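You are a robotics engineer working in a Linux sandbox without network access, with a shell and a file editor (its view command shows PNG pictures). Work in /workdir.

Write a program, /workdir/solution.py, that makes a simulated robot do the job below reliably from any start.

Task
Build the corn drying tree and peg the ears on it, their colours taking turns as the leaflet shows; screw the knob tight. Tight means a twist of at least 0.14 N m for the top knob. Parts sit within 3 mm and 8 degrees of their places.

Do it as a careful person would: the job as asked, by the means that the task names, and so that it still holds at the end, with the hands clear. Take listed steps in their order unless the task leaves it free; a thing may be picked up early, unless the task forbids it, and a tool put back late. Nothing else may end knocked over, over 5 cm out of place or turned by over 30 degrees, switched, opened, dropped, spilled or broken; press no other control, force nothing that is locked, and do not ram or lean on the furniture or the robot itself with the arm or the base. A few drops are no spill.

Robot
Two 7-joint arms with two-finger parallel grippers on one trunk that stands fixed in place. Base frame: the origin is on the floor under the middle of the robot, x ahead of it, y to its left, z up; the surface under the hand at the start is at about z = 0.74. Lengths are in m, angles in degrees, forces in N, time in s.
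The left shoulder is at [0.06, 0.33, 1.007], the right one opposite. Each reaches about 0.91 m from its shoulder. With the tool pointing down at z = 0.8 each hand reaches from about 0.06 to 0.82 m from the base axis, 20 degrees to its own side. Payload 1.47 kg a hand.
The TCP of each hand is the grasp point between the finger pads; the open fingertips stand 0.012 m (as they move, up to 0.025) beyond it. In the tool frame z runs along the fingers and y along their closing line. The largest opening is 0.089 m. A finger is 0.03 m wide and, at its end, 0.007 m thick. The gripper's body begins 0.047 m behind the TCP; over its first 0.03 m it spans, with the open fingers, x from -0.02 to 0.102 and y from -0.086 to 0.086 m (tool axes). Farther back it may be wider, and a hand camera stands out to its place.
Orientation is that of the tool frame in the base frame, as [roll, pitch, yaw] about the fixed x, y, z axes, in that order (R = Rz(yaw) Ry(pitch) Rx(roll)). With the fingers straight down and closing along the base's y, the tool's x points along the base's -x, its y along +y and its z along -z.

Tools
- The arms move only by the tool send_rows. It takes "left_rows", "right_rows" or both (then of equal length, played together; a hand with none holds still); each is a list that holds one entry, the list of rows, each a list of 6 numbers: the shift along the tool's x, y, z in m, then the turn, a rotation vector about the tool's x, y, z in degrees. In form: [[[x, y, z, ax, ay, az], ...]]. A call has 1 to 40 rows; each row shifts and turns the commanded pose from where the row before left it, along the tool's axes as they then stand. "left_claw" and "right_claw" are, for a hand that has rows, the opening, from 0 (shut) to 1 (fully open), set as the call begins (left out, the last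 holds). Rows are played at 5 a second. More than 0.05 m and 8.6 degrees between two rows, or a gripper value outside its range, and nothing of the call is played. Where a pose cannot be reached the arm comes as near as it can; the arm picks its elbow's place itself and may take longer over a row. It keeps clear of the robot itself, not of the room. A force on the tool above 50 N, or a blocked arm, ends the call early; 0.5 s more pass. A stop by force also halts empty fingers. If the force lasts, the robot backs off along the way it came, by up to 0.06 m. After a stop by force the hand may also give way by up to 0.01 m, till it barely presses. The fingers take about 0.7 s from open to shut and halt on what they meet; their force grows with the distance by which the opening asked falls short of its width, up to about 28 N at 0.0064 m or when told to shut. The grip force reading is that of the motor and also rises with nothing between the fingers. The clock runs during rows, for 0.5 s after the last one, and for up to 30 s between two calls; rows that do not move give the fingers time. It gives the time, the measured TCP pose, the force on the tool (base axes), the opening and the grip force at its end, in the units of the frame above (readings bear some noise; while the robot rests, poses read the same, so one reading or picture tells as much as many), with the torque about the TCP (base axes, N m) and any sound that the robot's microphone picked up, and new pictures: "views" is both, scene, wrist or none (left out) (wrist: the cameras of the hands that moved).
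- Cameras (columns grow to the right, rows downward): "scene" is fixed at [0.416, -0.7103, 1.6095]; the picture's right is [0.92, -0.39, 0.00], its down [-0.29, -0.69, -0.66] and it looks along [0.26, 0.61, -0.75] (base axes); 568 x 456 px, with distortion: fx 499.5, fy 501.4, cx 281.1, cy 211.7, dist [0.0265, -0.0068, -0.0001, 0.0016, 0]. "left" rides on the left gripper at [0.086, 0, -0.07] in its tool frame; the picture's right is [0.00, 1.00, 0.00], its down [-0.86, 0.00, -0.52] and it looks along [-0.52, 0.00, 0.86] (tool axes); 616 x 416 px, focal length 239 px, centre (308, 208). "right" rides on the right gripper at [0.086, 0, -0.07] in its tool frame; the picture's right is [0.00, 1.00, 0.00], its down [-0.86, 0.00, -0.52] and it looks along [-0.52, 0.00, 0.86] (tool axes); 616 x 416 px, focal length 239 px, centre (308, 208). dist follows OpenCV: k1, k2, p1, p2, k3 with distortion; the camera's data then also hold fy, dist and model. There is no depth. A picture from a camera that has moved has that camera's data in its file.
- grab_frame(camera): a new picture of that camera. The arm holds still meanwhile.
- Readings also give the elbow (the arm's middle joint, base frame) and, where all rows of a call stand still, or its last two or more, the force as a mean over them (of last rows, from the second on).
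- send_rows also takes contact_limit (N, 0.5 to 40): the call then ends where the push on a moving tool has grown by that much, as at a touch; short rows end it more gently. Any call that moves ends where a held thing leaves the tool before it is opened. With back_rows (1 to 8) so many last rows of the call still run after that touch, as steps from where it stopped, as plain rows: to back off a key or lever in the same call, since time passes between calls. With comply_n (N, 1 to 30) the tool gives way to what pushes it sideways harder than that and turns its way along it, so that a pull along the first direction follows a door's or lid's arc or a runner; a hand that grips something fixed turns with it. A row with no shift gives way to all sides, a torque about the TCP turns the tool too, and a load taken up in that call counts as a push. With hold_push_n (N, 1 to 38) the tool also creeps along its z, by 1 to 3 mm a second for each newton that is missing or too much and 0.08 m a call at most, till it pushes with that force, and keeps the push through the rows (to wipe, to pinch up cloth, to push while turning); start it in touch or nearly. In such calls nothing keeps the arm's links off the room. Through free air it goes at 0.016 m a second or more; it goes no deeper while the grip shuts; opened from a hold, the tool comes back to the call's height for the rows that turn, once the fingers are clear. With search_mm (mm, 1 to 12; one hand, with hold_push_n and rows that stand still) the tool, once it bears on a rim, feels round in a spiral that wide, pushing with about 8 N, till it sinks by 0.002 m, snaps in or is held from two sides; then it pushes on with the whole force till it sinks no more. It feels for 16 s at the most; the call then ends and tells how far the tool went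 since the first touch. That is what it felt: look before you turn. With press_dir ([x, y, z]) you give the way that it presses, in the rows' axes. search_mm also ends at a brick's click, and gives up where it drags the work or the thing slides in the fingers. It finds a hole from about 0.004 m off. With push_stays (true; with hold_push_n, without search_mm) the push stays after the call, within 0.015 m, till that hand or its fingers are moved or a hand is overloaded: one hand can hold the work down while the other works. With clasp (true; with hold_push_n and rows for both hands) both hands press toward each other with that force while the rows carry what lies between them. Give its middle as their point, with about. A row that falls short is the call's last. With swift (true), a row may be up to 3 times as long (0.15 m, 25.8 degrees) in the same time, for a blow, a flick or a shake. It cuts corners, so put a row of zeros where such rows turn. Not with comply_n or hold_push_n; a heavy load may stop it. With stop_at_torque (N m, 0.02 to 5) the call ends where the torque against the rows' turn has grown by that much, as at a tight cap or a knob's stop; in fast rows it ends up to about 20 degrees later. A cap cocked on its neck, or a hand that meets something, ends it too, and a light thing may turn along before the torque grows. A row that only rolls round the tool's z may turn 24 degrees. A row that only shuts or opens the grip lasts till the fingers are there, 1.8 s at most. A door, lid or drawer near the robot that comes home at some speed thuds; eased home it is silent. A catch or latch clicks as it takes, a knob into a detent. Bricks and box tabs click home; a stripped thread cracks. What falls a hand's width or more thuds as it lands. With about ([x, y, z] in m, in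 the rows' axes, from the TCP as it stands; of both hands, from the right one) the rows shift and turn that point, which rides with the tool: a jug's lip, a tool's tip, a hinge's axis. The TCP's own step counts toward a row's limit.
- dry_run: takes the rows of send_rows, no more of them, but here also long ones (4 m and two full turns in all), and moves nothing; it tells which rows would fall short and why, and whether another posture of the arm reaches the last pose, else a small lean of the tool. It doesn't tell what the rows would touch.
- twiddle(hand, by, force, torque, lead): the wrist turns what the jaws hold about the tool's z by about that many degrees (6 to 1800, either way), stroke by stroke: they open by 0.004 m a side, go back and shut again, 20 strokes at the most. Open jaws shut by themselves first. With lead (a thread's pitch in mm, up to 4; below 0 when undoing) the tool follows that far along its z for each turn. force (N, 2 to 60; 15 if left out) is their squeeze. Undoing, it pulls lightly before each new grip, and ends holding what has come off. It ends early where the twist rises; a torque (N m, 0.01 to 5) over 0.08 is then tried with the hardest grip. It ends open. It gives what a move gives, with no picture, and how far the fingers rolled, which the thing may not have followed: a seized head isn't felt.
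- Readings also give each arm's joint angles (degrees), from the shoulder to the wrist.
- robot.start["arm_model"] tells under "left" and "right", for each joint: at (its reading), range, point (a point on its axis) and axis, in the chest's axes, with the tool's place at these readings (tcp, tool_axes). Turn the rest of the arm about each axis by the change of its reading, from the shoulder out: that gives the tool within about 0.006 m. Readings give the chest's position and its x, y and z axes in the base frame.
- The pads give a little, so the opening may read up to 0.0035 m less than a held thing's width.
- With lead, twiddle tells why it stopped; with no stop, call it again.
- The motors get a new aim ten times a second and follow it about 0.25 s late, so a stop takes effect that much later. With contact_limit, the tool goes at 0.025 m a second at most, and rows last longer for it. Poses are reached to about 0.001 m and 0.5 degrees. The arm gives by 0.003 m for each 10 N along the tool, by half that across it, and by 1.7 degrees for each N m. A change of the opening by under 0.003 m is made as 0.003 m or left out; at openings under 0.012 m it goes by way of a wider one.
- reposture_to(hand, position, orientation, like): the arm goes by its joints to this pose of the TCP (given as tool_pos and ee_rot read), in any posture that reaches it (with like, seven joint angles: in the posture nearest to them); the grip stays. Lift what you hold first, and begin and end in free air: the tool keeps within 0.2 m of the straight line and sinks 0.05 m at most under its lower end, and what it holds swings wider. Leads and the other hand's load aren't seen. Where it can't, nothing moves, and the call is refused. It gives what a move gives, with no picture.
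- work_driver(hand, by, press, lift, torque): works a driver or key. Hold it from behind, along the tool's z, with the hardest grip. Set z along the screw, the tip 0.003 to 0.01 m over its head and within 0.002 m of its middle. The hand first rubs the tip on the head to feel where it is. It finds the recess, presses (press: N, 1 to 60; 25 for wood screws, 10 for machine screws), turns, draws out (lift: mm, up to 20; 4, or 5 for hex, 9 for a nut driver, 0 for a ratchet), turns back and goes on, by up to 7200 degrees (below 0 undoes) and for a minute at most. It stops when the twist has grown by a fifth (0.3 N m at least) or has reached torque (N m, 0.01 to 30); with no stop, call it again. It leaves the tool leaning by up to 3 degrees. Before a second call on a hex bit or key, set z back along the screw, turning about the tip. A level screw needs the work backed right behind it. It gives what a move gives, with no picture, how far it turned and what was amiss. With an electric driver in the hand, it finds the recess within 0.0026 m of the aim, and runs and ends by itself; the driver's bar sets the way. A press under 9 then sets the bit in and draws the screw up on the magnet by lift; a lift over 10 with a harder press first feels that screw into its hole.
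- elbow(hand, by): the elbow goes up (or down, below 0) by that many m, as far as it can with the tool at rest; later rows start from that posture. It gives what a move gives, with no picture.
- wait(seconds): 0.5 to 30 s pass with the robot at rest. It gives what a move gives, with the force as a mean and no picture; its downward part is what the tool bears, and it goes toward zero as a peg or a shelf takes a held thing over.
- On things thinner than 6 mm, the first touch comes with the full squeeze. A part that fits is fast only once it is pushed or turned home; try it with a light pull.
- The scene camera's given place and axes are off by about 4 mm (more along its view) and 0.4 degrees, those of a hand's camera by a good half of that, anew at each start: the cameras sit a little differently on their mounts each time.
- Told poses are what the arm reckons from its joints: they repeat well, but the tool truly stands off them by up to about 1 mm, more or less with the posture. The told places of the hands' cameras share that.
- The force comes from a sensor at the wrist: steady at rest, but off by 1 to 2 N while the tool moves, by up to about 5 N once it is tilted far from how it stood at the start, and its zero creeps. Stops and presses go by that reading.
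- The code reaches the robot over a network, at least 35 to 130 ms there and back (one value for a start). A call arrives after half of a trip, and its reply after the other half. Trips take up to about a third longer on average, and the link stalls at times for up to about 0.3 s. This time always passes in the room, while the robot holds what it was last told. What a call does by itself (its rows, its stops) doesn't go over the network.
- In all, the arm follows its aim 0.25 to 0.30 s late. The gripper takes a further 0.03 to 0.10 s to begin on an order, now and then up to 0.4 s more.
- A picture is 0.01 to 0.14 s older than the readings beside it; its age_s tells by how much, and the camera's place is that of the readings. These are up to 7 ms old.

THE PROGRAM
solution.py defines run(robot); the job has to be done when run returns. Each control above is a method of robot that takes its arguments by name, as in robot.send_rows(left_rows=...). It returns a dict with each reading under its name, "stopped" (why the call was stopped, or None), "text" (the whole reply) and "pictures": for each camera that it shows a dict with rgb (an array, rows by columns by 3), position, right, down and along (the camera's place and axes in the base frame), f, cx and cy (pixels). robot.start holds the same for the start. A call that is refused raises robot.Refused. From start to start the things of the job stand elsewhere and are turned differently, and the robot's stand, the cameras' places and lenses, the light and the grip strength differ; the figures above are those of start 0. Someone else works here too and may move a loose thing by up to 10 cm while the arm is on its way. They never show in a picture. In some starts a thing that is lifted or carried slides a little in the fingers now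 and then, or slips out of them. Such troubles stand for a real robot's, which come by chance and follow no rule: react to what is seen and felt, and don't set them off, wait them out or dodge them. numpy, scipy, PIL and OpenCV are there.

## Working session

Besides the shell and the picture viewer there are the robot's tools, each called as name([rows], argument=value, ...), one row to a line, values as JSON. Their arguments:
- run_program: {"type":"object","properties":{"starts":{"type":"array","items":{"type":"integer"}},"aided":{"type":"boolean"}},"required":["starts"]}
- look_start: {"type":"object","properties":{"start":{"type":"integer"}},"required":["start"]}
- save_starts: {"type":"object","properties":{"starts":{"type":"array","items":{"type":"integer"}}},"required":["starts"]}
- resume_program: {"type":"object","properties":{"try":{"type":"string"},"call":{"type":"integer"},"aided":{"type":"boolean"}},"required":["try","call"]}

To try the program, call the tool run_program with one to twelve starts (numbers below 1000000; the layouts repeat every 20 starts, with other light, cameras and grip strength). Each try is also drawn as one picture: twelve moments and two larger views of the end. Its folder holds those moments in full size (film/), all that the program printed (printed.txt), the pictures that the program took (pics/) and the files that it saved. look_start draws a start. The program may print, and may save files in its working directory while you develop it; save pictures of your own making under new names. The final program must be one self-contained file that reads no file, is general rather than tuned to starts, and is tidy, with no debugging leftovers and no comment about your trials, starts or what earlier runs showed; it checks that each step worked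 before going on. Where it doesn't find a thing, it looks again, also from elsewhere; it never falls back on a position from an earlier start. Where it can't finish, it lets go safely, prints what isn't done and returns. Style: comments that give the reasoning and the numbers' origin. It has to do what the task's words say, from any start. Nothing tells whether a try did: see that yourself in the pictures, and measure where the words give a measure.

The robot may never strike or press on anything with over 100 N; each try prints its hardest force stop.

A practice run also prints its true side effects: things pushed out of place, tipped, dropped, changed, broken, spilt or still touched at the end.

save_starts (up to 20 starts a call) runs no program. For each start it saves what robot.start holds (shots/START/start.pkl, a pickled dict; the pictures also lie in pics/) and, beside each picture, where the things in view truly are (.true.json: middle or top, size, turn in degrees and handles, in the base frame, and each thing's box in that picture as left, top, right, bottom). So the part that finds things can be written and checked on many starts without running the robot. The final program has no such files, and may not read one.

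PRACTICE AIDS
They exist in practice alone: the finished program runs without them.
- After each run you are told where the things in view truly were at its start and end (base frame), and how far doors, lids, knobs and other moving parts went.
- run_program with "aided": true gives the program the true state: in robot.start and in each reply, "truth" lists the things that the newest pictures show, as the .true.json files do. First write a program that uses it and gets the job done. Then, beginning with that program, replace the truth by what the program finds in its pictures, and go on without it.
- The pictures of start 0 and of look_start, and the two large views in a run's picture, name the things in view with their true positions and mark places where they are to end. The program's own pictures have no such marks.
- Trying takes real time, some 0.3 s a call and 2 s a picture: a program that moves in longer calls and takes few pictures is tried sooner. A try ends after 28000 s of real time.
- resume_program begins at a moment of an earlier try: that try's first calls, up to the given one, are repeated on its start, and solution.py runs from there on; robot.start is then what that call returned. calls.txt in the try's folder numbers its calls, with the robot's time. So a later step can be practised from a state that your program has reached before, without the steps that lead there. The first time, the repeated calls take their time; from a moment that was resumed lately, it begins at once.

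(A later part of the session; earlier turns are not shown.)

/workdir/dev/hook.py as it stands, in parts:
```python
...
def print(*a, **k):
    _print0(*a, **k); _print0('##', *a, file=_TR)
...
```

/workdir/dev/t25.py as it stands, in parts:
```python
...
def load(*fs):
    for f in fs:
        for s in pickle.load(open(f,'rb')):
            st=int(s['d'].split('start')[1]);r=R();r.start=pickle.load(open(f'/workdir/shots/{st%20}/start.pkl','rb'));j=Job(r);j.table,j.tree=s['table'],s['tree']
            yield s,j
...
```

View /workdir/runs/032_start239/film.png

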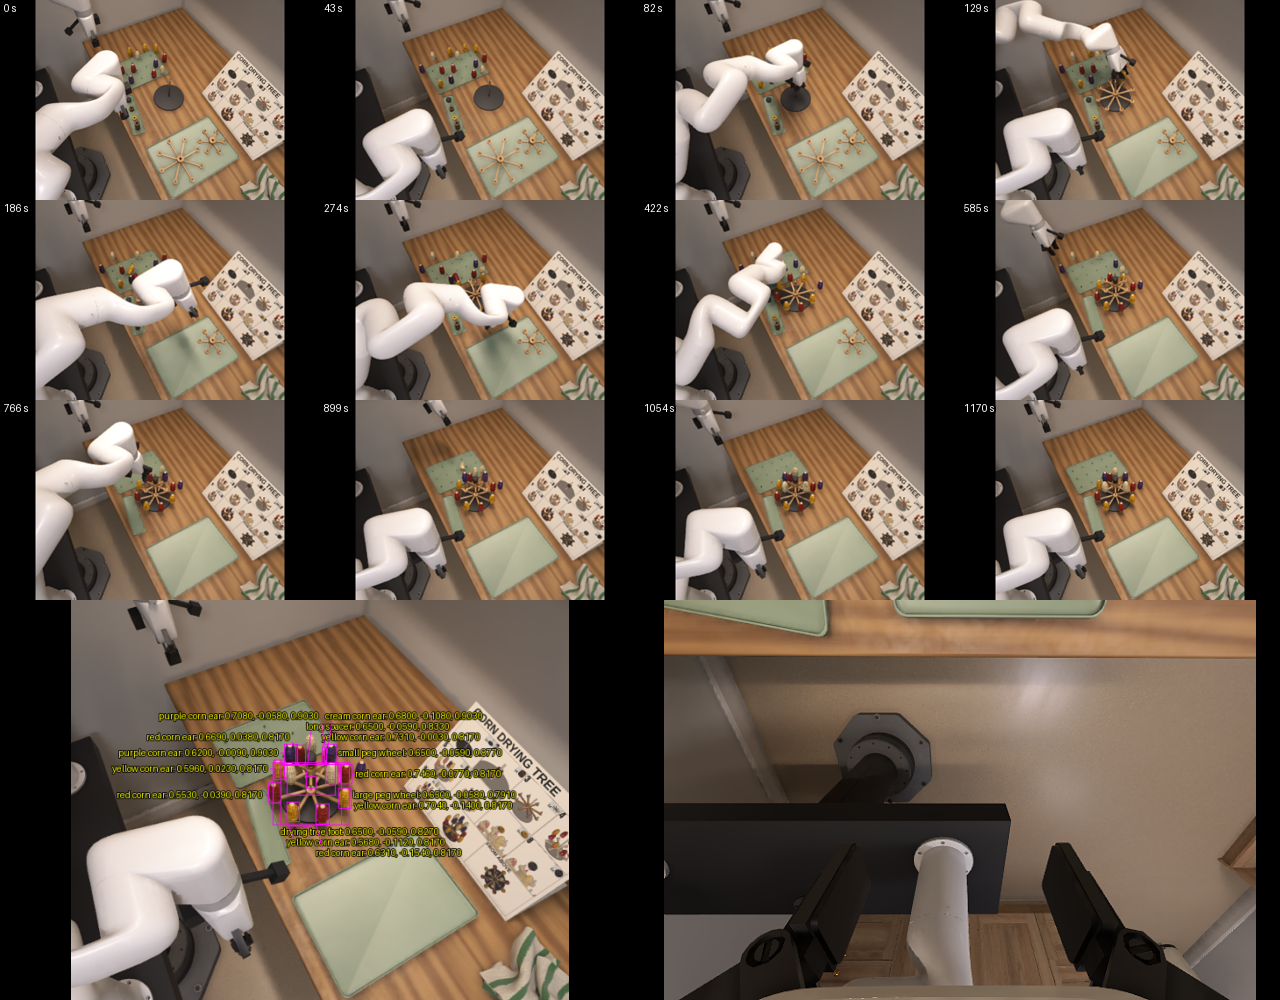

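```bash
cd /workdir; cat > dev/t61.py <<'E'
import re,glob,sys
for run in sys.argv[1:]:
  for f in sorted(glob.glob(f'/workdir/runs/{run}_*/trace.txt')):
    ys=[];ne=0;after=[];lean=''
    for l in open(f):
        m=re.match(r'\s*([\d.]+) ([lr]) (\S+) \[(.*?)\].* q\[(.*?)\] e\[(.*?)\]',l)
        if 'leant' in l: lean+=' LEANT'
        if m and m[2]=='l':
            y=int(m[6].split(',')[1]); ys.append((y,m[3],m[4]))
            if 'elbow' in m[3]: ne+=1; after.append(y)
    ys.sort(reverse=True)
    print(f.split('/')[3],[y for y,_,_ in ys[:6]],ys[0][1:],ne,after[:8],lean)
E
python3 dev/t61.py 010 015 027 032; grep -l "leant" runs/*/trace.txt; grep -h "leant" runs/*/trace.txt | cut -c1-200; grep -il "lean\|press of" runs/03[01]*/* 2>/dev/null | grep -v solution; head -5 runs/030_start200/calls.txt | cut -c1-200
```

```text
010_start32 [48, 39, 39, 38, 38, 36] ('__init__/__init__', ' 381.5  261.5 1071.8') 1 [20] 
010_start33 [53, 42, 39, 38, 34, 34] ('__init__/__init__', ' 412.2  309.7 1063.6') 1 [31] 
010_start34 [54, 44, 41, 40, 36, 36] ('__init__/__init__', ' 433.7  312.3 1046.3') 1 [33] 
010_start35 [50, 42, 41, 39, 38, 38] ('__init__/__init__', ' 404.6  224.3 1048. ') 1 [23] 
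010_start38 [40, 40, 37, 37, 37, 36] ('travel/rest/go/move', ' 459.6  350.8 1028.9') 0 [] 
010_start42 [38, 35, 35, 34, 34, 34] ('__init__/__init__', ' 420.3  281.6 1025.7') 0 [] 
010_start43 [39, 39, 39, 39, 39, 38] ('pick/travel/go/move', '597.7 457.5 844.2') 0 [] 
010_start47 [38, 38, 38, 38, 37, 37] ('insist/add/pick/set_opening', '732.3 460.3 779.6') 0 [] 
010_start49 [39, 39, 38, 38, 37, 36] ('travel/rest/go/move', ' 459.9  350.4 1028.6') 0 [] 
010_start51 [39, 37, 36, 36, 36, 36] ('look_around/travel/go/move', ' 399.4  279.9 1029.1') 0 [] 
010_start56 [44, 40, 37, 37, 37, 36] ('__init__/__init__', ' 449.7  274.1 1061.3') 0 [] 
010_start59 [40, 35, 35, 35, 35, 35] ('work/rest/go/move', ' 459.2  351.  1030. ') 0 [] 
015_start120 [38, 38, 37, 36, 34, 33] ('take/pick/reach_down/feel', '778.8 364.8 781.3') 0 [] 
015_start121 [40, 40, 38, 38, 38, 38] ('take/pick/reach_down/feel', '677.7 464.7 781.7') 0 [] 
015_start122 [38, 34, 34, 34, 34, 34] ('__init__/__init__', ' 405.7  223.2 1068.9') 0 [] 
015_start123 [40, 40, 39, 39, 39, 39] ('take/pick/reach_down/feel', '596.6 458.1 776.9') 0 [] 
015_start124 [38, 36, 36, 36, 36, 36] ('__init__/__init__', ' 410.8  212.9 1092.6') 1 [25] 
015_start125 [47, 39, 37, 36, 35, 34] ('__init__/__init__', ' 377.8  267.9 1093.1') 2 [19, 30] 
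015_start126 [51, 42, 41, 39, 39, 38] ('__init__/__init__', ' 381.8  262.  1065.4') 0 [] 
015_start127 [44, 38, 38, 37, 36, 36] ('__init__/__init__', ' 384.   258.6 1082.4') 0 [] 
015_start128 [40, 34, 34, 34, 34, 34] ('__init__/__init__', ' 387.6  253.8 1052.1') 0 [] 
015_start129 [42, 39, 38, 38, 37, 34] ('look_around/travel/go/move', ' 399.7  280.  1029.7') 1 [23] 
015_start130 [37, 37, 37, 37, 36, 36] ('take/pick/reach_down/feel', '698.9 457.5 777.4') 0 [] 
015_start131 [38, 38, 37, 36, 36, 36] ('look_around/travel/go/move', ' 399.9  279.4 1029.9') 0 [] 
027_start165 [38, 38, 37, 37, 37, 36] ('take/pick/reach_down/feel', '597.  355.8 784.5') 2 [28, 31] 
027_start168 [52, 42, 41, 40, 39, 39] ('__init__/__init__', ' 385.7  256.8 1088.6') 2 [29, 28] 
027_start170 [38, 38, 38, 37, 37, 37] ('take/pick/reach_down/feel', '608.4 387.1 785.1') 0 [] 
027_start182 [36, 35, 35, 34, 34, 34] ('__init__/__init__', '452.8 236.3 993.9') 3 [19, 21, 18] 
027_start183 [44, 41, 41, 41, 41, 41] ('travel/go/_move1/move', ' 399.5  280.8 1029.9') 3 [30, 30, 37] 
027_start186 [49, 40, 40, 40, 39, 39] ('__init__/__init__', ' 411.5  297.8 1037.1') 1 [13] 
027_start194 [49, 42, 41, 39, 38, 37] ('__init__/__init__', ' 372.7  273.5 1093.7') 2 [13, 25] 
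027_start197 [39, 38, 38, 38, 38, 38] ('travel/go/_move1/move', ' 400.7  280.7 1030.1') 1 [24] 
032_start221 [41, 41, 41, 39, 38, 38] ('travel/go/_move1/move', ' 400.3  279.9 1029.9') 4 [30, 26, 22, 30] 
032_start223 [52, 41, 38, 38, 38, 37] ('__init__/__init__', ' 437.   378.5 1038.5') 2 [35, 23] 
032_start226 [36, 36, 35, 35, 35, 35] ('take/pick/reach_down/feel', '667.5 395.9 776.6') 1 [27] 
032_start229 [41, 40, 40, 40, 38, 38] ('travel/go/_move1/move', ' 399.6  280.2 1029.9') 1 [13] 
032_start231 [43, 42, 40, 40, 40, 40] ('travel/go/_move1/move', ' 399.9  280.1 1029.8') 4 [21, 29, 27, 25] 
032_start234 [48, 42, 39, 39, 39, 39] ('travel/go/_move1/move', '719.3 168.3 851.6') 5 [27, 38, 21, 31, 29] 
032_start236 [46, 43, 43, 42, 40, 39] ('travel/go/_move1/move', '717.2 391.8 849. ') 5 [28, 24, 42, 30, 21] 
032_start239 [48, 47, 47, 44, 44, 43] ('travel/go/_move1/move', '455.9 296.3 907.1') 4 [19, 23, 30, 20]  LEANT
runs/008_start39/trace.txt
runs/032_start239/trace.txt
675.9 l work/rest/go/move [ 350.6  340.3 1028.3] h-1 t1 w40.3 F[-0.5  0.3 -0.2] Tz-0.01 q[45, -49, -33, 139, -25, 84, 23] e[-5, 48, 123]  the left forearm leant on something, up to 23 N | stops so far
585.0 l travel/go/_move1/move [455.9 296.3 907.1] h-43 t14 w40.2 F[-0.5  0.8  0.3] Tz-0.01 q[63, -33, -62, 147, -30, 42, -19] e[4, 48, 127] PIC75 the left forearm leant on something, up to 73 N | hard
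1 6.4 s send_rows
2 12.7 s send_rows
3 15.6 s send_rows
4 18.4 s send_rows
5 20.6 s send_rows
```

```bash
cd /workdir; cat src/60_scene.py; cat dev/hook.py; cat dev/drop4.py
```

```text
# ---------------------------------------------------------------------------
# What is known of the tree and the table
# ---------------------------------------------------------------------------
# The leaflet's steps as (part, None) or (wheel, peg). The large wheel is loose while
# it is filled and tips under a one-sided load, so its ears go on in opposite pairs.
STEPS = [("short spacer", None), ("large wheel", None),
         *(("large wheel", peg) for peg in (0, 4, 2, 6, 1, 5, 3, 7)),
         ("long spacer", None), ("small wheel", None), ("washer", None), ("knob", None),
         *(("small wheel", peg) for peg in (0, 2, 4, 1, 3, 5))]
MIDDLE, SEARCH_RADIUS = np.array([0.6, 0.0, TABLE]), 0.7    # all that the arms can reach
SEARCH_STEP = 2.5 * MM          # under 2 pixels, seen from a viewpoint
TREE_RADIUS = 0.11              # that of the large wheel with its pads
# Room that the hand needs beside a thing. A fallen one leaves no choice of grip, so it
# takes half the hand's width.
ROOM, WIDE_ROOM = 40 * MM, 75 * MM


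def name_of(step):
    kind, peg = step
    return kind if peg is None else f"{EAR_COLOURS[kind][peg % 2]} ear"


class Tree:
    """The foot, and what has been put on it."""

    def __init__(self, foot):
        self.foot, self.wheels, self.done = foot, {}, []
        self.undone = []            # steps taken back to get at something that fell in
        self.knob_gap = THREAD_LENGTH

    def target(self, step):
        kind, peg = step
        if peg is not None:
            wheel = self.target((kind, None)).seat
            colour = EAR_COLOURS[kind][peg % 2]
            return Target(Thing("ear", wheel.pads()[peg], wheel.axis, colour=colour), PEG_LENGTH)
        height = TABLE + SEATS[kind] + self.knob_gap * (kind == "knob")
        seat = Thing(kind, at_height(self.foot.base, height),
                     yaw=self.wheels.get("large wheel", self.foot).yaw)
        return Target(self.wheels.get(kind, seat), ROD_TOP - height)

    def stacked(self):
        return [self.target(step).seat for step in self.done]

    def things(self):
        return [self.foot, replace(self.foot, kind="rod"), *self.stacked()]

    def riders(self, wheel):
        """The ears and bare pegs of a wheel in that pose."""
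        return [Thing("ear", pad, wheel.axis, colour=EAR_COLOURS[wheel.kind][peg % 2])
                if (wheel.kind, peg) in self.done else Thing("peg", pad, wheel.axis)
                for peg, pad in enumerate(wheel.pads())]

    def find_within(self, models, views):
        """Looks for a thing that has fallen onto the foot's top or a wheel's spokes, in the
        pictures from most nearly above: in the others the ears are in the way."""
        centre = self.foot.base
        views = sorted(views, key=lambda view: apart(view.eye, centre))[:len(views) // 3]
        discs = [(FOOT_TOP, self.foot.radius)] + [
            (SEATS[kind] + PAD_HEIGHT, WHEELS[kind][1] - 2 * PAD_RADIUS) for kind in self.wheels]
        matches = []
        for height, radius in discs:
            spots = grid(centre + (height - TRAY / 2) * UP, radius, SEARCH_STEP)
            matches += find(models, views, beside(spots, centre), self.things())
        return matches

    def hems_in(self, thing):
        room = WIDE_ROOM if thing.upset else ROOM
        return apart(thing.middle, self.foot.base) < TREE_RADIUS + room

    def undo(self):
        """Counts the last step as not done; returns its target."""
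        kind, peg = step = self.done.pop()
        target = self.target(step)
        self.undone.append(step)
        if peg is None:
            self.wheels.pop(kind, None)
        return target

    def shift_to(self, place):
        shift = at_height(place - self.foot.base, 0)
        self.foot = self.foot.moved(shift)
        self.wheels = {kind: wheel.moved(shift) for kind, wheel in self.wheels.items()}

    def track(self, views, others):
        """Refits the tree by its top wheel or its foot; False if it isn't there."""
        if not self.wheels:
            fit = settle(self.foot, views, [*others, *self.stacked()], shift=(3, 3, 0))
        else:
            wheel = list(self.wheels.values())[-1]
            wheel = replace(wheel, base=at_height(wheel.base, TABLE + SEATS[wheel.kind]))
            fit = settle(wheel, views, [*others, *self.things()], self.riders(wheel),
                         shift=(1.5, 1.5, 0.3), lean=2, reaches=(7, 5, 3, 2, 2))
        if fit.score < FOUND:
            return False
        self.shift_to(fit.middle)
        if self.wheels:
            self.wheels[fit.kind] = fit
        return True

    def likely_places(self, views):
        """Where the tree may have got to, by the outlines that a turn leaves alone."""
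        parts = [thing for thing in self.things() if thing.kind != "ear"]
        shifts = grid(np.zeros(3), 0.16, SEARCH_STEP)
        match = sum(edge_match(view, closed(contour(part, view.eye, 40)), shifts, view.clear)[0]
                    for view in views for part in parts)
        places = []
        for place in self.foot.base + shifts[np.argsort(-match)[:100]]:
            if all(apart(place, better) > 25 * MM for better in places):
                places.append(place)
        return places[:4]

    def find_turns(self, views, others):
        """Turns each wheel the way that the pictures bear out best, by its spokes and ears."""
        def rating(wheel, spin):
            wheel = replace(wheel, yaw=wheel.yaw + spin)
            things = [wheel, *(rider for rider in self.riders(wheel) if rider.kind == "ear")]
            return sum(support(thing, views, masks)[0] for thing in things) - abs(spin) / 2000

        masks = [sight_of(self.foot, view, others) for view in views]
        for kind, wheel in self.wheels.items():
            spin = max(range(-180, 180, 3), key=partial(rating, wheel))
            self.wheels[kind] = replace(wheel, yaw=wheel.yaw + spin)

    def locate(self, views, others):
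        """Like `track`, but also finds a tree that someone has moved or turned."""
        views = [view for view in views if view.overlooks(self.foot.base)] or views
        if self.track(views, others):
            return True
        last_seen = self.foot, self.wheels
        for place in self.likely_places(views):
            self.shift_to(place)
            self.find_turns(views, others)
            if self.track(views, others):
                return True
            self.foot, self.wheels = last_seen
        return False

    def confirm(self, step, views):
        """Counts the step as done if the pictures show its thing in its seat."""
        seat, others = self.target(step).seat, self.stacked()
        views = [view for view in views if view.overlooks(seat.base)] or views
        if seat.kind in WHEELS:
            masks = [sight_of(seat, view, others) for view in views]
            seat = max((replace(seat, yaw=model.yaw) for model in resting(seat.kind)),
                       key=lambda wheel: support(wheel, views, masks)[0])
        fit = settle(seat, views, others, shift=(1.5, 1.5, 1), lean=2)
        if (fit.score > SEATED and borne_out(fit, views, others)
                and np.linalg.norm(fit.middle - seat.middle) < 4 * MM):
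            self.done.append(step)
            self.undone = self.undone[:-1]
            if seat.kind in WHEELS:
                self.wheels[seat.kind] = fit
        return step in self.done

    def find_knob(self, view):
        """Finds how far down its thread the knob is."""
        home = Thing("knob", at_height(self.foot.base, TABLE + SEATS["knob"]))
        knob = best(settle(home.moved(gap * UP), [view], shift=(0.7, 0.7, 2), reaches=(4, 3, 2, 2))
                    for gap in np.linspace(0, THREAD_LENGTH, 4))
        if not borne_out(knob, [view], []):
            raise Trouble("the knob is not seen on the rod")
        self.knob_gap = knob.base[2] - home.base[2]
        return knob


class Table:
    """The table's top, what stands around it, and the things still loose on it."""

    def __init__(self):
        self.loose = []
        self.spots = grid(MIDDLE, SEARCH_RADIUS, SEARCH_STEP)   # where things are looked for
        self.scenery = np.zeros((0, 3))
        self.covered = None         # the spots that are not bare wood, but for the foot's
        self.homes = []             # flat places on the trays

    def find_edges(self, views):
        """The top ends where the wood does: at its front edge, and at the wall on the left."""
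        spots = grid(MIDDLE, SEARCH_RADIUS, SEARCH_STEP)
        wood, seen = wood_votes(views, [view.clear for view in views], spots)
        top = spots[wood > 0.3 * seen]
        if len(top) < 1000:
            return
        front = np.percentile(top[:, 0], 3) - 25 * MM   # specks of the floor look like wood too
        wall = np.percentile(top[:, 1], 99.7)
        self.spots = spots[(spots[:, 0] > front) & (spots[:, 1] < wall)]
        if seen[spots[:, 1] > wall + 30 * MM].any():
            self.scenery = np.array([(x, wall, TABLE + 0.3) for x in np.arange(0.2, 1, 0.02)])

    def take_stock(self, views, tree, handled):
        """Lists the loose things; returns whether all are there. `handled` names the
        thing that the last mishap was with."""
        def first(things, counts):
            return [thing for name, count in counts.items()
                    for thing in [thing for thing in things if thing.name == name][:count]]

        wanted = Counter(name_of(step) for step in STEPS if step not in tree.done)
        matches = []
        for fallen in (False, True):    # what isn't clearly seen standing may have fallen
            clear = [match for match in matches if match.score > 0.5]
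            doubtful = wanted - Counter(match.name for match in clear)
            for models in (resting(name, fallen) for name in doubtful):
                matches += find(models, views, self.spots, tree.things() + clear)
                matches += tree.find_within(models, views) if fallen else []
            matches = distinct(matches)
        others = tree.things() + first(matches, wanted)
        merits = {}
        for match in first(matches, wanted + doubtful + doubtful):      # with some to spare
            match.upset = match.name == handled
            fit = examine(match, views, without(others, match))
            if fit.score > FOUND:
                merits[fit] = fit.score + match.score
        self.loose = first(sorted(merits, key=merits.get, reverse=True), wanted)
        return len(self.loose) == wanted.total()

    def chart(self, views, foot):
        """Notes what stays where it is: the trays and the leaflet."""
        spots = grid(MIDDLE, SEARCH_RADIUS, 5 * MM)
        wood, seen = wood_votes(views, [view.clear for view in views], spots)
        beside_foot = np.hypot(*(spots - foot.base).T[:2]) > foot.radius + 9 * MM
        covered = spots[(wood <= 0.3 * seen) & beside_foot]
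        self.covered = KDTree(covered[:, :2])
        self.homes = [thing for thing in self.loose if thing.kind != "ear"]
        wheels = [thing.base for thing in self.homes if thing.kind in WHEELS]
        for x, y, _ in sorted(wheels, key=lambda base: base[0])[-1:]:
            # The leaflet leans back on its stand, from 0.12 m behind the farther wheel on.
            leaflet = np.array([(x + 0.11 + rise / 2, y + aside, TABLE + rise)
                                for rise in np.arange(0.02, 0.25, 0.03)
                                for aside in np.arange(-0.24, 0.34, 0.03)])
            # Whatever lies to the right of the wheels' tray is no part of the kit.
            clutter = covered[(covered[:, 1] < y - 0.18) & (covered[:, 0] > x - 0.2)][::11]
            self.scenery = np.vstack([self.scenery, leaflet, clutter + 50 * MM * UP])
            self.spots = self.spots[(self.spots[:, 0] < x + 0.15) | (self.spots[:, 1] > y + 0.34)]

    def free_spots(self, thing, points):
        """Flat places to put the thing on, with room for the fingers around them."""
        if thing.kind in WHEELS:
            spots = [home.base for home in self.homes if home.kind == thing.kind]
        else:       # bare wood, and where parts have stood on the trays
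            spots = [spot for spot in grid(MIDDLE, SEARCH_RADIUS, 30 * MM)
                     if self.covered.query(spot[:2])[0] > 40 * MM]
            for home in self.homes:
                if home.kind not in WHEELS:
                    spots.append(home.base)
                elif thing.upset:       # else the wheel may be wanted back there next
                    spots += list(grid(home.base, 65 * MM, 30 * MM))
        nearest = KDTree(points[:, :2])
        fallen = [other for other in without(self.loose, thing) if other.upset]
        return [spot for spot in spots if nearest.query(spot[:2])[0] > ROOM
                and all(apart(spot, other.middle) > WIDE_ROOM for other in fallen)]

    def neighbours(self, things):
        """The loose things that may be in the hand's way at these, nearest first."""
        gaps = {other: min(apart(other.middle, thing.middle) for thing in things)
                for other in self.loose if other not in things and other.kind not in WHEELS}
        return sorted((other for other in gaps if gaps[other] < WIDE_ROOM), key=gaps.get)




# ---- dev logging ----
import pickle as _pk, sys as _sys, time as _tm
np.set_printoptions(precision=4, suppress=True, linewidth=200)
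_LOG = []; _TR = open('trace.txt', 'w'); _T0 = _tm.time()
_read0 = Arm._read
def _who():
    f = _sys._getframe(2); n = []
    while f:
        if f.f_code.co_filename.endswith('solution.py') and f.f_code.co_name not in ('run', 'play', '<lambda>', '_read1'): n.append(f.f_code.co_name)
        f = f.f_back
    return '/'.join(n[::-1][-4:])
def _read1(s, reply):
    _read0(s, reply); who = _who(); pic = reply['pictures'].get(s.side); tag = ''
    if pic is not None:
        tag = 'PIC%d' % len(_LOG); s.view.index = len(_LOG)
        _LOG.append(dict(side=s.side, who=who, pic={k: v for k, v in pic.items() if k != 'rgb'}, opening=s.opening, mount=s.mount, time=reply['time'], truth=reply.get('truth'), fits=[]))
    extra = [l[:110] for l in reply['text'].split('\n') if not l.startswith(('time', 'left_', 'right_', 'chest', 'left joints', 'right joints'))]
    _TR.write(f"{reply['time']} {s.side[0]} {who} {(s.place*1000).round(1)} h{s.heading:.0f} t{s.tilt:.0f} w{s.opening*1000:.1f} F{np.array(reply[s.side+'_force'])} Tz{reply[s.side+'_torque'][2]} q{s.joints.round().astype(int).tolist()} e{(np.array(reply[s.side+'_elbow'])*100).round().astype(int).tolist()} {tag} {' | '.join(extra)}\n"); _TR.flush()
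Arm._read = _read1
_print0 = print
def print(*a, **k):
    _print0(*a, **k); _print0('##', *a, file=_TR)
if 'settle' in globals():
    _settle0 = settle
    def settle(thing, views, *a, **k):
        r = _settle0(thing, views, *a, **k)
        if hasattr(views[-1], 'index'):
            _LOG[views[-1].index]['fits'].append((vars(replace(thing)), vars(replace(r))))
        _TR.write(f"      fit {_sys._getframe(1).f_code.co_name} {r.name} {(r.base*1000).round(1)} d{((r.base-thing.base)*1000).round(1)} ax{np.degrees(r.axis[:2]).round(1)} yaw{r.yaw:.1f} s{r.score:.2f} n{len(views)}\n")
        return r
_run0 = run
def run(robot):
    try: _run0(robot)
    finally:
        _pk.dump(_LOG, open('log.pkl', 'wb')); print('real', round(_tm.time() - _T0), 'cpu', round(_tm.process_time()), 'pics', len(_LOG)); _TR.flush()


# ---- dev: open the fingers on an ear's way, to practise the recovery ----
_move0 = Arm.move; _rng = []; _step = [None]; _dropped = set()
def _move1(s, *poses, step=0.04, **o):
    import sys
    if not _rng: _rng.append(np.random.default_rng(int(abs(s.robot.start['left_tool_pos'][0]) * 1e4)))
    r = _rng[0]; f = sys._getframe(1); names = []
    while f: names.append(f.f_code.co_name); f = f.f_back
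    if s.load and s.load.thing.kind == 'ear' and names[0] == 'go' and 'set_down' not in names and 'dig_out' not in names \
            and apart(s.place, poses[-1][0]) > 0.05 and _step[0] not in _dropped:
        _dropped.add(_step[0])
        if r.random() < 0.22:
            rows = s.rows_through(poses, step); k = int(r.integers(2, max(3, 0.7 * len(rows))))
            s.play(rows[:k]); s.play(rows[k:k + 2] + [STILL], s.opening + 4 * MM); print('DROP', s.load.thing.name, s.place.round(2), _step[0], s.reply['time']); s.set_opening(0)
            raise Trouble('dev')
    return _move0(s, *poses, step=step, **o)
Arm.move = _move1
TRIES = 5
_insist0 = Job.insist
def _insist1(s, step):
    _step[0] = step; return _insist0(s, step)
Job.insist = _insist1
Job.tighten = lambda s: setattr(s, 'tight', True)
_take_off0 = Job.take_off
def _take_off1(s):
    _TR.write(f'## OFF {s.tree.done[-1:]}\n'); _take_off0(s)
Job.take_off = _take_off1
```

```bash
cd /workdir; cat > dev/t62.py <<'E'
import re,glob,sys
import numpy as np
rows=[]
for f in sorted(glob.glob(f'/workdir/runs/0[1-3]*_*/trace.txt')):
    prev=None
    for l in open(f):
        m=re.match(r'\s*([\d.]+) ([lr]) (\S+) \[(.*?)\] h(-?\d+) t(-?\d+).* q\[(.*?)\] e\[(.*?)\]',l)
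        if m and m[2]=='l':
            q=np.array(eval(m[7]));e=eval(m[8]);p=[float(v) for v in m[4].split()]
            off=np.sin(np.radians(q[1]))*np.sin(np.radians(q[2]))
            cur=(m[3][-22:],np.round(p).astype(int).tolist(),int(m[5]),int(m[6]),q.tolist(),e,round(off,2))
            if prev and e[1]>=44 and 'init' not in m[3]: print(f.split('/')[3],'\n  ',prev,'\n  ',cur)
            if prev and e[1]>=0: rows.append((e[1],prev[5][1],off))
            prev=cur
r=np.array(rows);print(len(r),[(y,int((r[:,0]>=y).sum())) for y in range(38,50)])
E
python3 dev/t62.py | cut -c1-170 | tail -100
```

```text
010_start34 
   ('_around/travel/go/move', [660, 300, 1030], 0, 20, [42, 12, -43, 102, 10, 49, -3], (16, 29, 129), np.float64(-0.14)) 
   ('_around/travel/go/move', [400, 280, 1030], 0, 5, [43, -35, -27, 136, -18, 72, 25], (-2, 44, 127), np.float64(0.26))
011_start60 
   ('travel/go/_move1/move', [660, 300, 1031], 0, 20, [44, 12, -44, 102, 10, 50, -4], (16, 29, 128), np.float64(-0.14)) 
   ('travel/go/_move1/move', [400, 280, 1030], 0, 5, [44, -36, -28, 136, -18, 72, 25], (-2, 44, 127), np.float64(0.28))
011_start65 
   ('travel/go/_move1/move', [660, 300, 1030], 0, 20, [39, 11, -39, 102, 8, 49, -2], (16, 30, 129), np.float64(-0.12)) 
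   ('travel/go/_move1/move', [399, 280, 1030], 0, 5, [43, -36, -27, 136, -18, 72, 25], (-2, 44, 127), np.float64(0.27))
011_start65 
   ('travel/go/_move1/move', [660, 301, 1030], 0, 20, [58, 17, -62, 102, 19, 51, -10], (16, 26, 128), np.float64(-0.26)) 
   ('travel/go/_move1/move', [400, 280, 1030], 0, 5, [59, -41, -37, 135, -27, 76, 34], (0, 48, 125), np.float64(0.39))
012_start81 
   ('travel/go/_move1/move', [660, 300, 1029], 0, 20, [46, 13, -47, 102, 12, 50, -5], (16, 28, 128), np.float64(-0.16)) 
   ('travel/go/_move1/move', [400, 280, 1029], 0, 5, [47, -36, -30, 136, -20, 73, 27], (-1, 45, 127), np.float64(0.29))
012_start81 
   ('travel/go/_move1/move', [660, 300, 1030], 0, 20, [61, 20, -66, 101, 23, 52, -12], (16, 25, 128), np.float64(-0.31)) 
   ('travel/go/_move1/move', [400, 279, 1030], 0, 5, [60, -42, -39, 135, -28, 77, 34], (1, 49, 125), np.float64(0.42))
012_start85 
   ('travel/go/_move1/move', [660, 300, 1030], 0, 20, [46, 13, -46, 102, 11, 49, -4], (16, 29, 128), np.float64(-0.16)) 
   ('travel/go/_move1/move', [400, 280, 1030], 0, 5, [49, -37, -31, 135, -21, 73, 28], (-1, 45, 127), np.float64(0.31))
012_start85 
   ('travel/go/_move1/move', [660, 301, 1030], 0, 20, [43, 12, -44, 102, 11, 50, -4], (16, 29, 129), np.float64(-0.14)) 
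   ('travel/go/_move1/move', [400, 281, 1030], 0, 5, [44, -36, -28, 136, -18, 72, 25], (-2, 44, 127), np.float64(0.28))
016_start132 
   ('travel/go/_move1/move', [660, 300, 1030], 0, 20, [43, 12, -43, 102, 10, 49, -4], (16, 29, 129), np.float64(-0.14)) 
   ('travel/go/_move1/move', [400, 280, 1030], 0, 5, [45, -36, -28, 135, -19, 73, 26], (-2, 44, 127), np.float64(0.28))
017_start147 
   ('travel/go/_move1/move', [660, 301, 1030], 0, 20, [45, 12, -45, 102, 11, 49, -4], (16, 29, 129), np.float64(-0.15)) 
   ('travel/go/_move1/move', [400, 280, 1029], 0, 5, [46, -36, -29, 135, -19, 73, 26], (-1, 45, 127), np.float64(0.28))
017_start159 
   ('travel/go/_move1/move', [660, 300, 1030], 0, 20, [44, 12, -45, 102, 11, 50, -4], (16, 29, 128), np.float64(-0.15)) 
   ('travel/go/_move1/move', [400, 280, 1030], 0, 5, [47, -36, -30, 135, -20, 73, 27], (-1, 45, 127), np.float64(0.29))
017_start159 
   ('travel/go/_move1/move', [660, 300, 1031], 0, 20, [42, 12, -42, 102, 10, 49, -3], (16, 29, 129), np.float64(-0.14)) 
   ('travel/go/_move1/move', [399, 280, 1029], 0, 5, [43, -35, -27, 136, -18, 72, 25], (-2, 44, 127), np.float64(0.26))
025_start166 
   ('travel/go/_move1/move', [660, 301, 1030], 0, 20, [42, 12, -42, 102, 10, 49, -4], (16, 29, 129), np.float64(-0.14)) 
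   ('travel/go/_move1/move', [399, 280, 1030], 0, 5, [44, -36, -28, 136, -18, 73, 25], (-2, 44, 127), np.float64(0.28))
026_start171 
   ('travel/go/_move1/move', [662, 301, 1029], 0, 20, [41, 12, -42, 102, 10, 49, -4], (16, 29, 129), np.float64(-0.14)) 
   ('travel/go/_move1/move', [400, 281, 1030], 0, 5, [44, -35, -28, 135, -18, 73, 25], (-2, 44, 127), np.float64(0.27))
026_start171 
   ('t/withdraw/_move1/move', [325, -108, 851], 20, 58, [115, 33, -40, 115, -44, 58, 129], (1, 14, 123), np.float64(-0.35)) 
   ('rest/go/_move1/move', [460, 350, 1030], 0, 0, [65, -30, -55, 121, -25, 79, 20], (5, 46, 128), np.float64(0.41))
027_start183 
   ('travel/go/_move1/move', [660, 301, 1030], 0, 20, [42, 12, -43, 102, 10, 49, -3], (16, 29, 129), np.float64(-0.14)) 
   ('travel/go/_move1/move', [400, 281, 1030], 0, 5, [43, -35, -27, 136, -18, 72, 25], (-2, 44, 127), np.float64(0.26))
032_start234 
   ('travel/go/_move1/move', [720, 168, 859], -90, 12, [-18, 58, 51, 66, -32, 68, -64], (32, 38, 114), np.float64(0.66)) 
   ('travel/go/_move1/move', [719, 168, 852], -90, 63, [-41, 82, 72, 73, -10, 58, -90], (31, 48, 103), np.float64(0.94))
032_start236 
   ('t/withdraw/_move1/move', [715, 372, 847], 79, 65, [25, 52, -16, 79, -57, 70, 124], (30, 23, 115), np.float64(-0.22)) 
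   ('travel/go/_move1/move', [717, 392, 849], -25, 24, [-44, 41, 42, 100, -22, 29, -23], (24, 46, 120), np.float64(0.44))
032_start239 
   ('t/withdraw/_move1/move', [552, -39, 894], 0, 24, [73, 25, -36, 109, -2, 32, 44], (14, 18, 125), np.float64(-0.25)) 
   ('rest/go/_move1/move', [460, 350, 1030], 0, 0, [58, -26, -51, 122, -21, 77, 15], (4, 44, 128), np.float64(0.34))
032_start239 
   ('rest/go/_move1/move', [460, 350, 1030], 0, 0, [58, -26, -51, 122, -21, 77, 15], (4, 44, 128), np.float64(0.34)) 
   ('travel/go/_move1/move', [456, 296, 907], -43, 14, [63, -33, -62, 147, -30, 42, -19], (4, 48, 127), np.float64(0.48))
032_start239 
   ('travel/go/_move1/move', [660, 301, 1030], 0, 20, [52, 14, -54, 102, 15, 50, -7], (16, 28, 128), np.float64(-0.2)) 
   ('travel/go/_move1/move', [400, 281, 1030], 0, 5, [53, -39, -34, 135, -24, 75, 30], (-1, 47, 126), np.float64(0.35))
032_start239 
   ('travel/go/_move1/move', [660, 300, 1030], 0, 20, [41, 12, -42, 102, 10, 49, -4], (16, 29, 129), np.float64(-0.14)) 
   ('travel/go/_move1/move', [400, 280, 1030], 0, 5, [45, -36, -28, 136, -19, 73, 26], (-2, 44, 127), np.float64(0.28))
13027 [(38, 467), (39, 311), (40, 212), (41, 125), (42, 76), (43, 40), (44, 22), (45, 11), (46, 7), (47, 5), (48, 4), (49, 1)]
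```

```bash
cd /workdir; cat > dev/t63.py <<'E'
import re,glob,sys
import numpy as np
out=[]
for f in sorted(glob.glob(f'/workdir/runs/0[1-3]*_*/trace.txt')):
    prev={}
    for l in open(f):
        m=re.match(r'\s*([\d.]+) ([lr]) (\S+) \[(.*?)\] h(-?\d+) t(-?\d+).* q\[(.*?)\] e\[(.*?)\](.*)',l)
        if m:
            q=np.array(eval(m[7]));p=np.array([float(v) for v in m[4].split()])
            off=np.sin(np.radians(q[1]))*np.sin(np.radians(q[2]))
            if 'elbow' in m[3]:
                a=prev[m[2]]; out.append((float(m[1])-a[0],np.linalg.norm(p-a[1]),abs(a[2]),abs(off),abs(q[2]),m[9][:100]))
            prev[m[2]]=(float(m[1]),p,off)
a=np.array([o[:5] for o in out]);print(len(a));print(np.percentile(a,[50,90,99,100],axis=0).round(2))
from collections import Counter
print(Counter(re.sub(r'[\d.]+','#',o[5]) for o in out).most_common(5))
E
python3 dev/t63.py; for s in 221 223 234; do echo == $s; cut -c1-130 runs/032_start$s/printed.txt | uniq -c; done; grep -n "OFF\|##" runs/032_start234/trace.txt | cut -c1-120 | tail -22
```

```text
240
[[  1.3    0.45   0.4    0.2   22.  ]
 [  1.6    0.95   0.63   0.3  125.1 ]
 [  1.96   1.45   0.82   0.4  162.61]
 [  2.2    2.07   0.94   0.43 166.  ]]
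[('  right hand out of reach, approached as far as the arm can: row #', 134), ('  left hand out of reach, approached as far as the arm can: row #', 98), ('  right hand out of reach, approached as far as the arm can: row # | hardest press of base, trunk or', 4), ('  left hand out of reach, approached as far as the arm can: row # | hardest press of base, trunk or ', 3), ('  right hand out of reach, approached as far as the arm can: row # | stops so far: #, the hardest at', 1)]
== 221
      1 DROP yellow ear [0.67 0.22 0.87] ('large wheel', 4) 156.1
      1 Mishap: dev
      1 DROP yellow ear [0.54 0.22 0.87] ('large wheel', 2) 219.6
      1 Mishap: dev
      1 DROP red ear [0.74 0.16 0.89] ('large wheel', 1) 303.6
      1 Mishap: dev
      1 DROP purple ear [0.55 0.32 0.88] ('small wheel', 2) 552.2
      1 Mishap: dev
      1 DROP purple ear [0.65 0.01 0.98] ('small wheel', 4) 610.5
      1 Mishap: dev
      4 Mishap: no purple ear is to be seen
      1 Mishap: the cream ear does not go down to its seat
      5 Mishap: no purple ear is to be seen
      1 Not done: the tree lacks 1 x purple ear
      1 real 1610 cpu 148 pics 263
== 223
      1 DROP purple ear [0.47 0.12 0.96] ('small wheel', 2) 417.9
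      1 Mishap: dev
     10 Mishap: nothing can be taken off the tree to make room
      1 Not done: the tree lacks 1 x purple ear
      1 real 1208 cpu 91 pics 159
== 234
      1 DROP red ear [0.51 0.05 0.9 ] ('large wheel', 5) 221.8
      1 Mishap: dev
      1 DROP red ear [0.59 0.15 0.89] ('large wheel', 3) 284.2
      1 Mishap: dev
      1 Mishap: the fingers met something beside the large wheel
      4 Mishap: the large wheel does not come off the tree
      5 Mishap: nothing can be taken off the tree to make room
      1 Not done: the tree lacks 1 x red ear
      1 real 1829 cpu 208 pics 226
408:## OFF [('large wheel', None)]
413:## Mishap: the fingers met something beside the large wheel
512:## OFF [('large wheel', None)]
513:## Mishap: the large wheel does not come off the tree
573:## OFF [('large wheel', None)]
574:## Mishap: the large wheel does not come off the tree
694:## OFF [('large wheel', None)]
695:## Mishap: the large wheel does not come off the tree
876:## OFF [('large wheel', None)]
877:## Mishap: the large wheel does not come off the tree
1156:## OFF [('small wheel', 5)]
1157:## Mishap: nothing can be taken off the tree to make room
1176:## OFF [('small wheel', 5)]
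1177:## Mishap: nothing can be taken off the tree to make room
1196:## OFF [('small wheel', 5)]
1197:## Mishap: nothing can be taken off the tree to make room
1234:## OFF [('small wheel', 5)]
1235:## Mishap: nothing can be taken off the tree to make room
1295:## OFF [('small wheel', 5)]
1296:## Mishap: nothing can be taken off the tree to make room
1298:## Not done: the tree lacks 1 x red ear
1299:## real 1829 cpu 208 pics 226
```

```bash
cd /workdir; cat dev/show.py dev/t60.py dev/t56.py; cat dev/data.py | head -60
```

```text
# show.py out cols scale R  run:idx[,idx..] ...   (R=0 full picture; else crop radius round the fit chosen by idx.k)
from data import *
out,cols,s,R=sys.argv[1],int(sys.argv[2]),float(sys.argv[3]),int(sys.argv[4]);ims=[];lab=[]
for a in sys.argv[5:]:
    d,ix=a.split(':');ix=[(int(i.split('.')[0]),int(i.split('.')[1]) if '.' in i else None) for i in ix.split(',')]
    V=runlog(d.replace('_','_start') if 'start' not in d else d,only=[i for i,_ in ix])
    for i,k in ix:
        v=V[i];F=[Thing(**b) for _,b in v.e['fits']];v.rgb=(255*(v.rgb/255)**0.8).astype(np.uint8)
        im=draw(v,F if k is None else [F[k]],s,text=not R)
        if k is not None: im=draw(v,[edges_of(Thing(**v.e['fits'][k][0]),v)[::3]],s,(255,0,255),im)
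        if R:
            c=((v.project(F[k or 0].middle) if F else np.array([308,290]))*s).astype(int);r=int(R*s);im=np.pad(im,((900,900),(900,900),(0,0)))[c[1]+900-r:c[1]+900+r,c[0]+900-r:c[0]+900+r]
        ims.append(im);lab.append(f'{d}:{i} {v.e["who"][:14]}'+(f' {F[k].score:.2f}' if k is not None else ''))
mont(ims,f'/workdir/v/{out}.png',cols,1,labels=lab)
from t58 import *
run='031_start219';N=sorted((os.path.basename(f)[:-4] for f in glob.glob(f'/workdir/runs/{run}/pics/*t.png')),key=lambda n:int(n.split('_')[0]))
M={'left':np.zeros(3),'right':np.zeros(3)}
for v in views(run,N[:2],M):calibrate(v)
r=R();r.start=pickle.load(open('/workdir/shots/19/start.pkl','rb'));j=Job(r);step=('large wheel',1)
j.tree,j.table=pickle.load(open('cache/219.pkl','rb'))[0];i=N.index('151_left');print(j.table.take_stock(views(run,N[i:i+6],M),j.tree,'red ear'),[(t.middle,t.axis,t.score) for t in j.table.loose if t.name=='red ear'])
j.pick=lambda a,th,hi,lo:(print(f'{th.name} {th.middle} {a.side[0]} h{lo[1]:.0f} t{lo[2]} {time.time()-t0:.0f}s'),j.table.loose.remove(th))
j.set_down=lambda a,h:(print(f"   {'bed' if h.seat.lying else ''}{h.seat.middle[:2].round(2)};"),j.table.loose.append(h.seat))
t0=time.time();j.take(step)
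from data import *
ims=[];lab=[]
for d in sorted(glob.glob(f'/workdir/runs/{sys.argv[1]}_start*')):
    f=max(glob.glob(d+'/pics/*t.png'),key=lambda f:int(os.path.basename(f).split('_')[0]))
    im=np.array(Image.open(f).convert('RGB'));ims.append(cv2.resize((255*(im/255)**0.8).astype(np.uint8),None,fx=.7,fy=.7,interpolation=cv2.INTER_AREA));lab.append(d[-3:])
mont(ims,'/workdir/v/a.png',4,1,labels=lab)
ims=[]
for d in sorted(glob.glob(f'/workdir/runs/{sys.argv[1]}_start*')):
    im=np.array(Image.open(sorted(glob.glob(d+'/film/*.png'))[-1]).convert('RGB'));h,w=im.shape[:2]
    ims.append(cv2.resize(im[int(.05*h):int(.55*h),int(.22*w):int(.62*w)],(430,430),interpolation=cv2.INTER_CUBIC))
mont(ims,'/workdir/v/b.png',4,1,labels=lab)
import sys,pickle,json,glob,os,time
sys.path.insert(0,'/workdir');sys.path.insert(0,'/workdir/dev')
os.system(f'cat /workdir/src/*.py > /tmp/lib{os.getpid()}; cmp -s /tmp/lib{os.getpid()} /workdir/lib_dev.py || cp /tmp/lib{os.getpid()} /workdir/lib_dev.py; rm /tmp/lib{os.getpid()}')
from lib_dev import *
import lib_dev
from PIL import Image
from mont import mont
np.set_printoptions(precision=3,suppress=True,linewidth=200)
def shot(n):
    s=pickle.load(open(f'/workdir/shots/{n}/start.pkl','rb'));out={};truth={}
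    for f in glob.glob(f'/workdir/shots/{n}/pics/*.true.json'):
        j=json.load(open(f))
        for t in (j['things'] if isinstance(j,dict) else j): truth[t['name']]=t
    for side in('left','right'):
        v=View(s['pictures'][side],s[side+'_gripper_width'],np.zeros(3));v.rgb=np.array(s['pictures'][side]['rgb']);v.side=side;out[side]=v
    return out,truth
def runlog(d,fresh=False,only=None):
    d=d if os.path.isdir(d) else sorted(glob.glob('/workdir/runs/'+d))[-1]
    log=pickle.load(open(d+'/log.pkl','rb'));files={s:sorted(glob.glob(f'{d}/pics/*_{s}.png'),key=lambda f:int(os.path.basename(f).split('_')[0])) for s in('left','right')}
    mounts={s:np.zeros(3) for s in files};views=[]
    for i,e in enumerate(log):
        f=files[e['side']].pop(0)
        if only is not None and i not in only: views.append(None);continue
        rgb=np.array(Image.open(f).convert('RGB'))
        v=View({**e['pic'],'rgb':rgb},e['opening'],mounts[e['side']] if fresh else e['mount'][:3]);v.rgb=rgb;v.side=e['side'];v.e=e;v.index=i;v.file=f;views.append(v)
    return views
def draw(v,things,s=1,col=(0,255,255),im=None,text=True):
    im=cv2.resize(v.rgb,None,fx=s,fy=s,interpolation=cv2.INTER_CUBIC) if im is None else im
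    for t in things:
        e=edges_of(t,v) if isinstance(t,Thing) else t
        p=(v.project(e[:,0])+0.5)*s-0.5
        for q in p:
            x,y=int(round(q[0])),int(round(q[1]))
            if 0<=x<im.shape[1] and 0<=y<im.shape[0]: im[y:y+(2 if s>=3 else 1),x:x+(2 if s>=3 else 1)]=col
        if text and isinstance(t,Thing) and np.abs(p).max()<1e4: cv2.putText(im,f'{t.name[:3]}{t.score:.2f}'.replace('0.','.'),tuple(int(a) for a in p.max(0)),0,0.35,col,1)
    return im
NAMES={'drying tree foot':'foot','short spacer':'short spacer','long spacer':'long spacer','large peg wheel':'large wheel','small peg wheel':'small wheel','brass collar':'washer','top knob':'knob'}
def tothing(t):
    n=t['name'];b=np.array([*t['centre'][:2],t['foot_top_z'][0]])
    if 'corn ear' in n: return Thing('ear',b,colour=n.split()[0])
    if n in NAMES: return Thing(NAMES[n],b,yaw=t['yaw'])
def truths(lst):
    out=[]
    for t in lst:
        x=tothing(t)
        if x and not any(o.kind==x.kind and apart(o.base,x.base)<0.005 for o in out): out.append(x)
    return out
def shottruth(n):
    l=[]
    for f in glob.glob(f'/workdir/shots/{n}/pics/*.true.json'):
        j=json.load(open(f));l+=(j['things'] if isinstance(j,dict) else j)
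    return truths(l)
```

```bash
cd /workdir; sed -n 404,413p runs/032_start234/trace.txt | cut -c1-170; cd dev; cat > t64.py <<'E'
from data import *
for run,name in (('032_start221','purple'),('032_start223','purple'),('032_start234','red'),('032_start231',''),('032_start239','purple')):
    log=pickle.load(open(f'/workdir/runs/{run}/log.pkl','rb'));T={}
    for i,e in enumerate(log):
        for t in e['truth'] or []: T[t['name']]=(i,t)
    print(run,len(log))
    for n,(i,t) in T.items():
        if 'foot' in n or ('ear' in n and name in n and i>len(log)-30 and min(abs(t['centre'][2]-z) for z in (.817,.903))>.002): print('  ',n,i,t['centre'],t.get('size'))
E
python3 t64.py
```

```text
529.3 l set_down/put/release/set_opening [748.6  31.5 778.8] h-20 t14 w40.3 F[ 0.1  0.  -0.4] Tz0.0 q[31, 62, -13, 59, 14, 46, -2] e[31, 20, 110]  
530.9 l put/withdraw/_move1/move [748.7  32.  851.7] h-20 t14 w40.3 F[ 0.   0.1 -0.5] Tz0.0 q[31, 56, -13, 58, 12, 54, -1] e[30, 20, 113] PIC78 
533.7 l travel/go/_move1/move [ 539.7   70.9 1030.1] h-0 t10 w89.0 F[-0.5 -0.3  0.1] Tz0.02 q[50, 6, -21, 102, -2, 63, 30] e[13, 28, 129] PIC79 
      fit track large wheel [587.9  15.5 777.2] d[ 0.  -0.3  0.2] ax[0.3 0.8] yaw15.6 s0.93 n1
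## OFF [('large wheel', None)]
537.6 l rest/go/_move1/move [ 459.1  350.2 1029.7] h-0 t-0 w89.0 F[-0.4 -0.3 -0.5] Tz0.0 q[38, -19, -36, 122, -12, 74, 7] e[4, 39, 130]  
543.0 r travel/go/_move1/move [582.6  18.4 848.7] h-14 t34 w46.4 F[-3.4  0.5  2.3] Tz0.01 q[43, 28, -4, 106, -50, 34, 93] e[20, -21, 124] PIC80 
      fit place_exactly large wheel [589.3  15.8 777.3] d[-0.6 -0.6  0.1] ax[-0.2 -0. ] yaw15.7 s0.87 n1
545.0 r bring_closer/pick/reach_down/feel [582.5  18.5 835.1] h-14 t34 w46.1 F[-6.5 -0.1  1.5] Tz-0.02 q[43, 30, -5, 106, -50, 33, 94] e[20, -20, 123]  stopped in row 7 (
## Mishap: the fingers met something beside the large wheel
032_start221 263
   drying tree foot 262 [0.657, -0.028, 0.827] [0.17, 0.17, 0.174]
032_start223 159
   drying tree foot 158 [0.502, 0.069, 0.827] [0.17, 0.17, 0.174]
032_start234 226
   drying tree foot 225 [0.589, 0.016, 0.827] [0.17, 0.17, 0.174]
032_start231 223
   drying tree foot 222 [0.572, -0.12, 0.827] [0.17, 0.17, 0.174]
   yellow corn ear 222 [0.357, 0.417, 0.755] [0.031, 0.031, 0.064]
032_start239 199
   drying tree foot 198 [0.65, -0.059, 0.827] [0.17, 0.17, 0.174]
   purple corn ear 198 [0.809, -0.06, 0.772] [0.031, 0.031, 0.064]
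```

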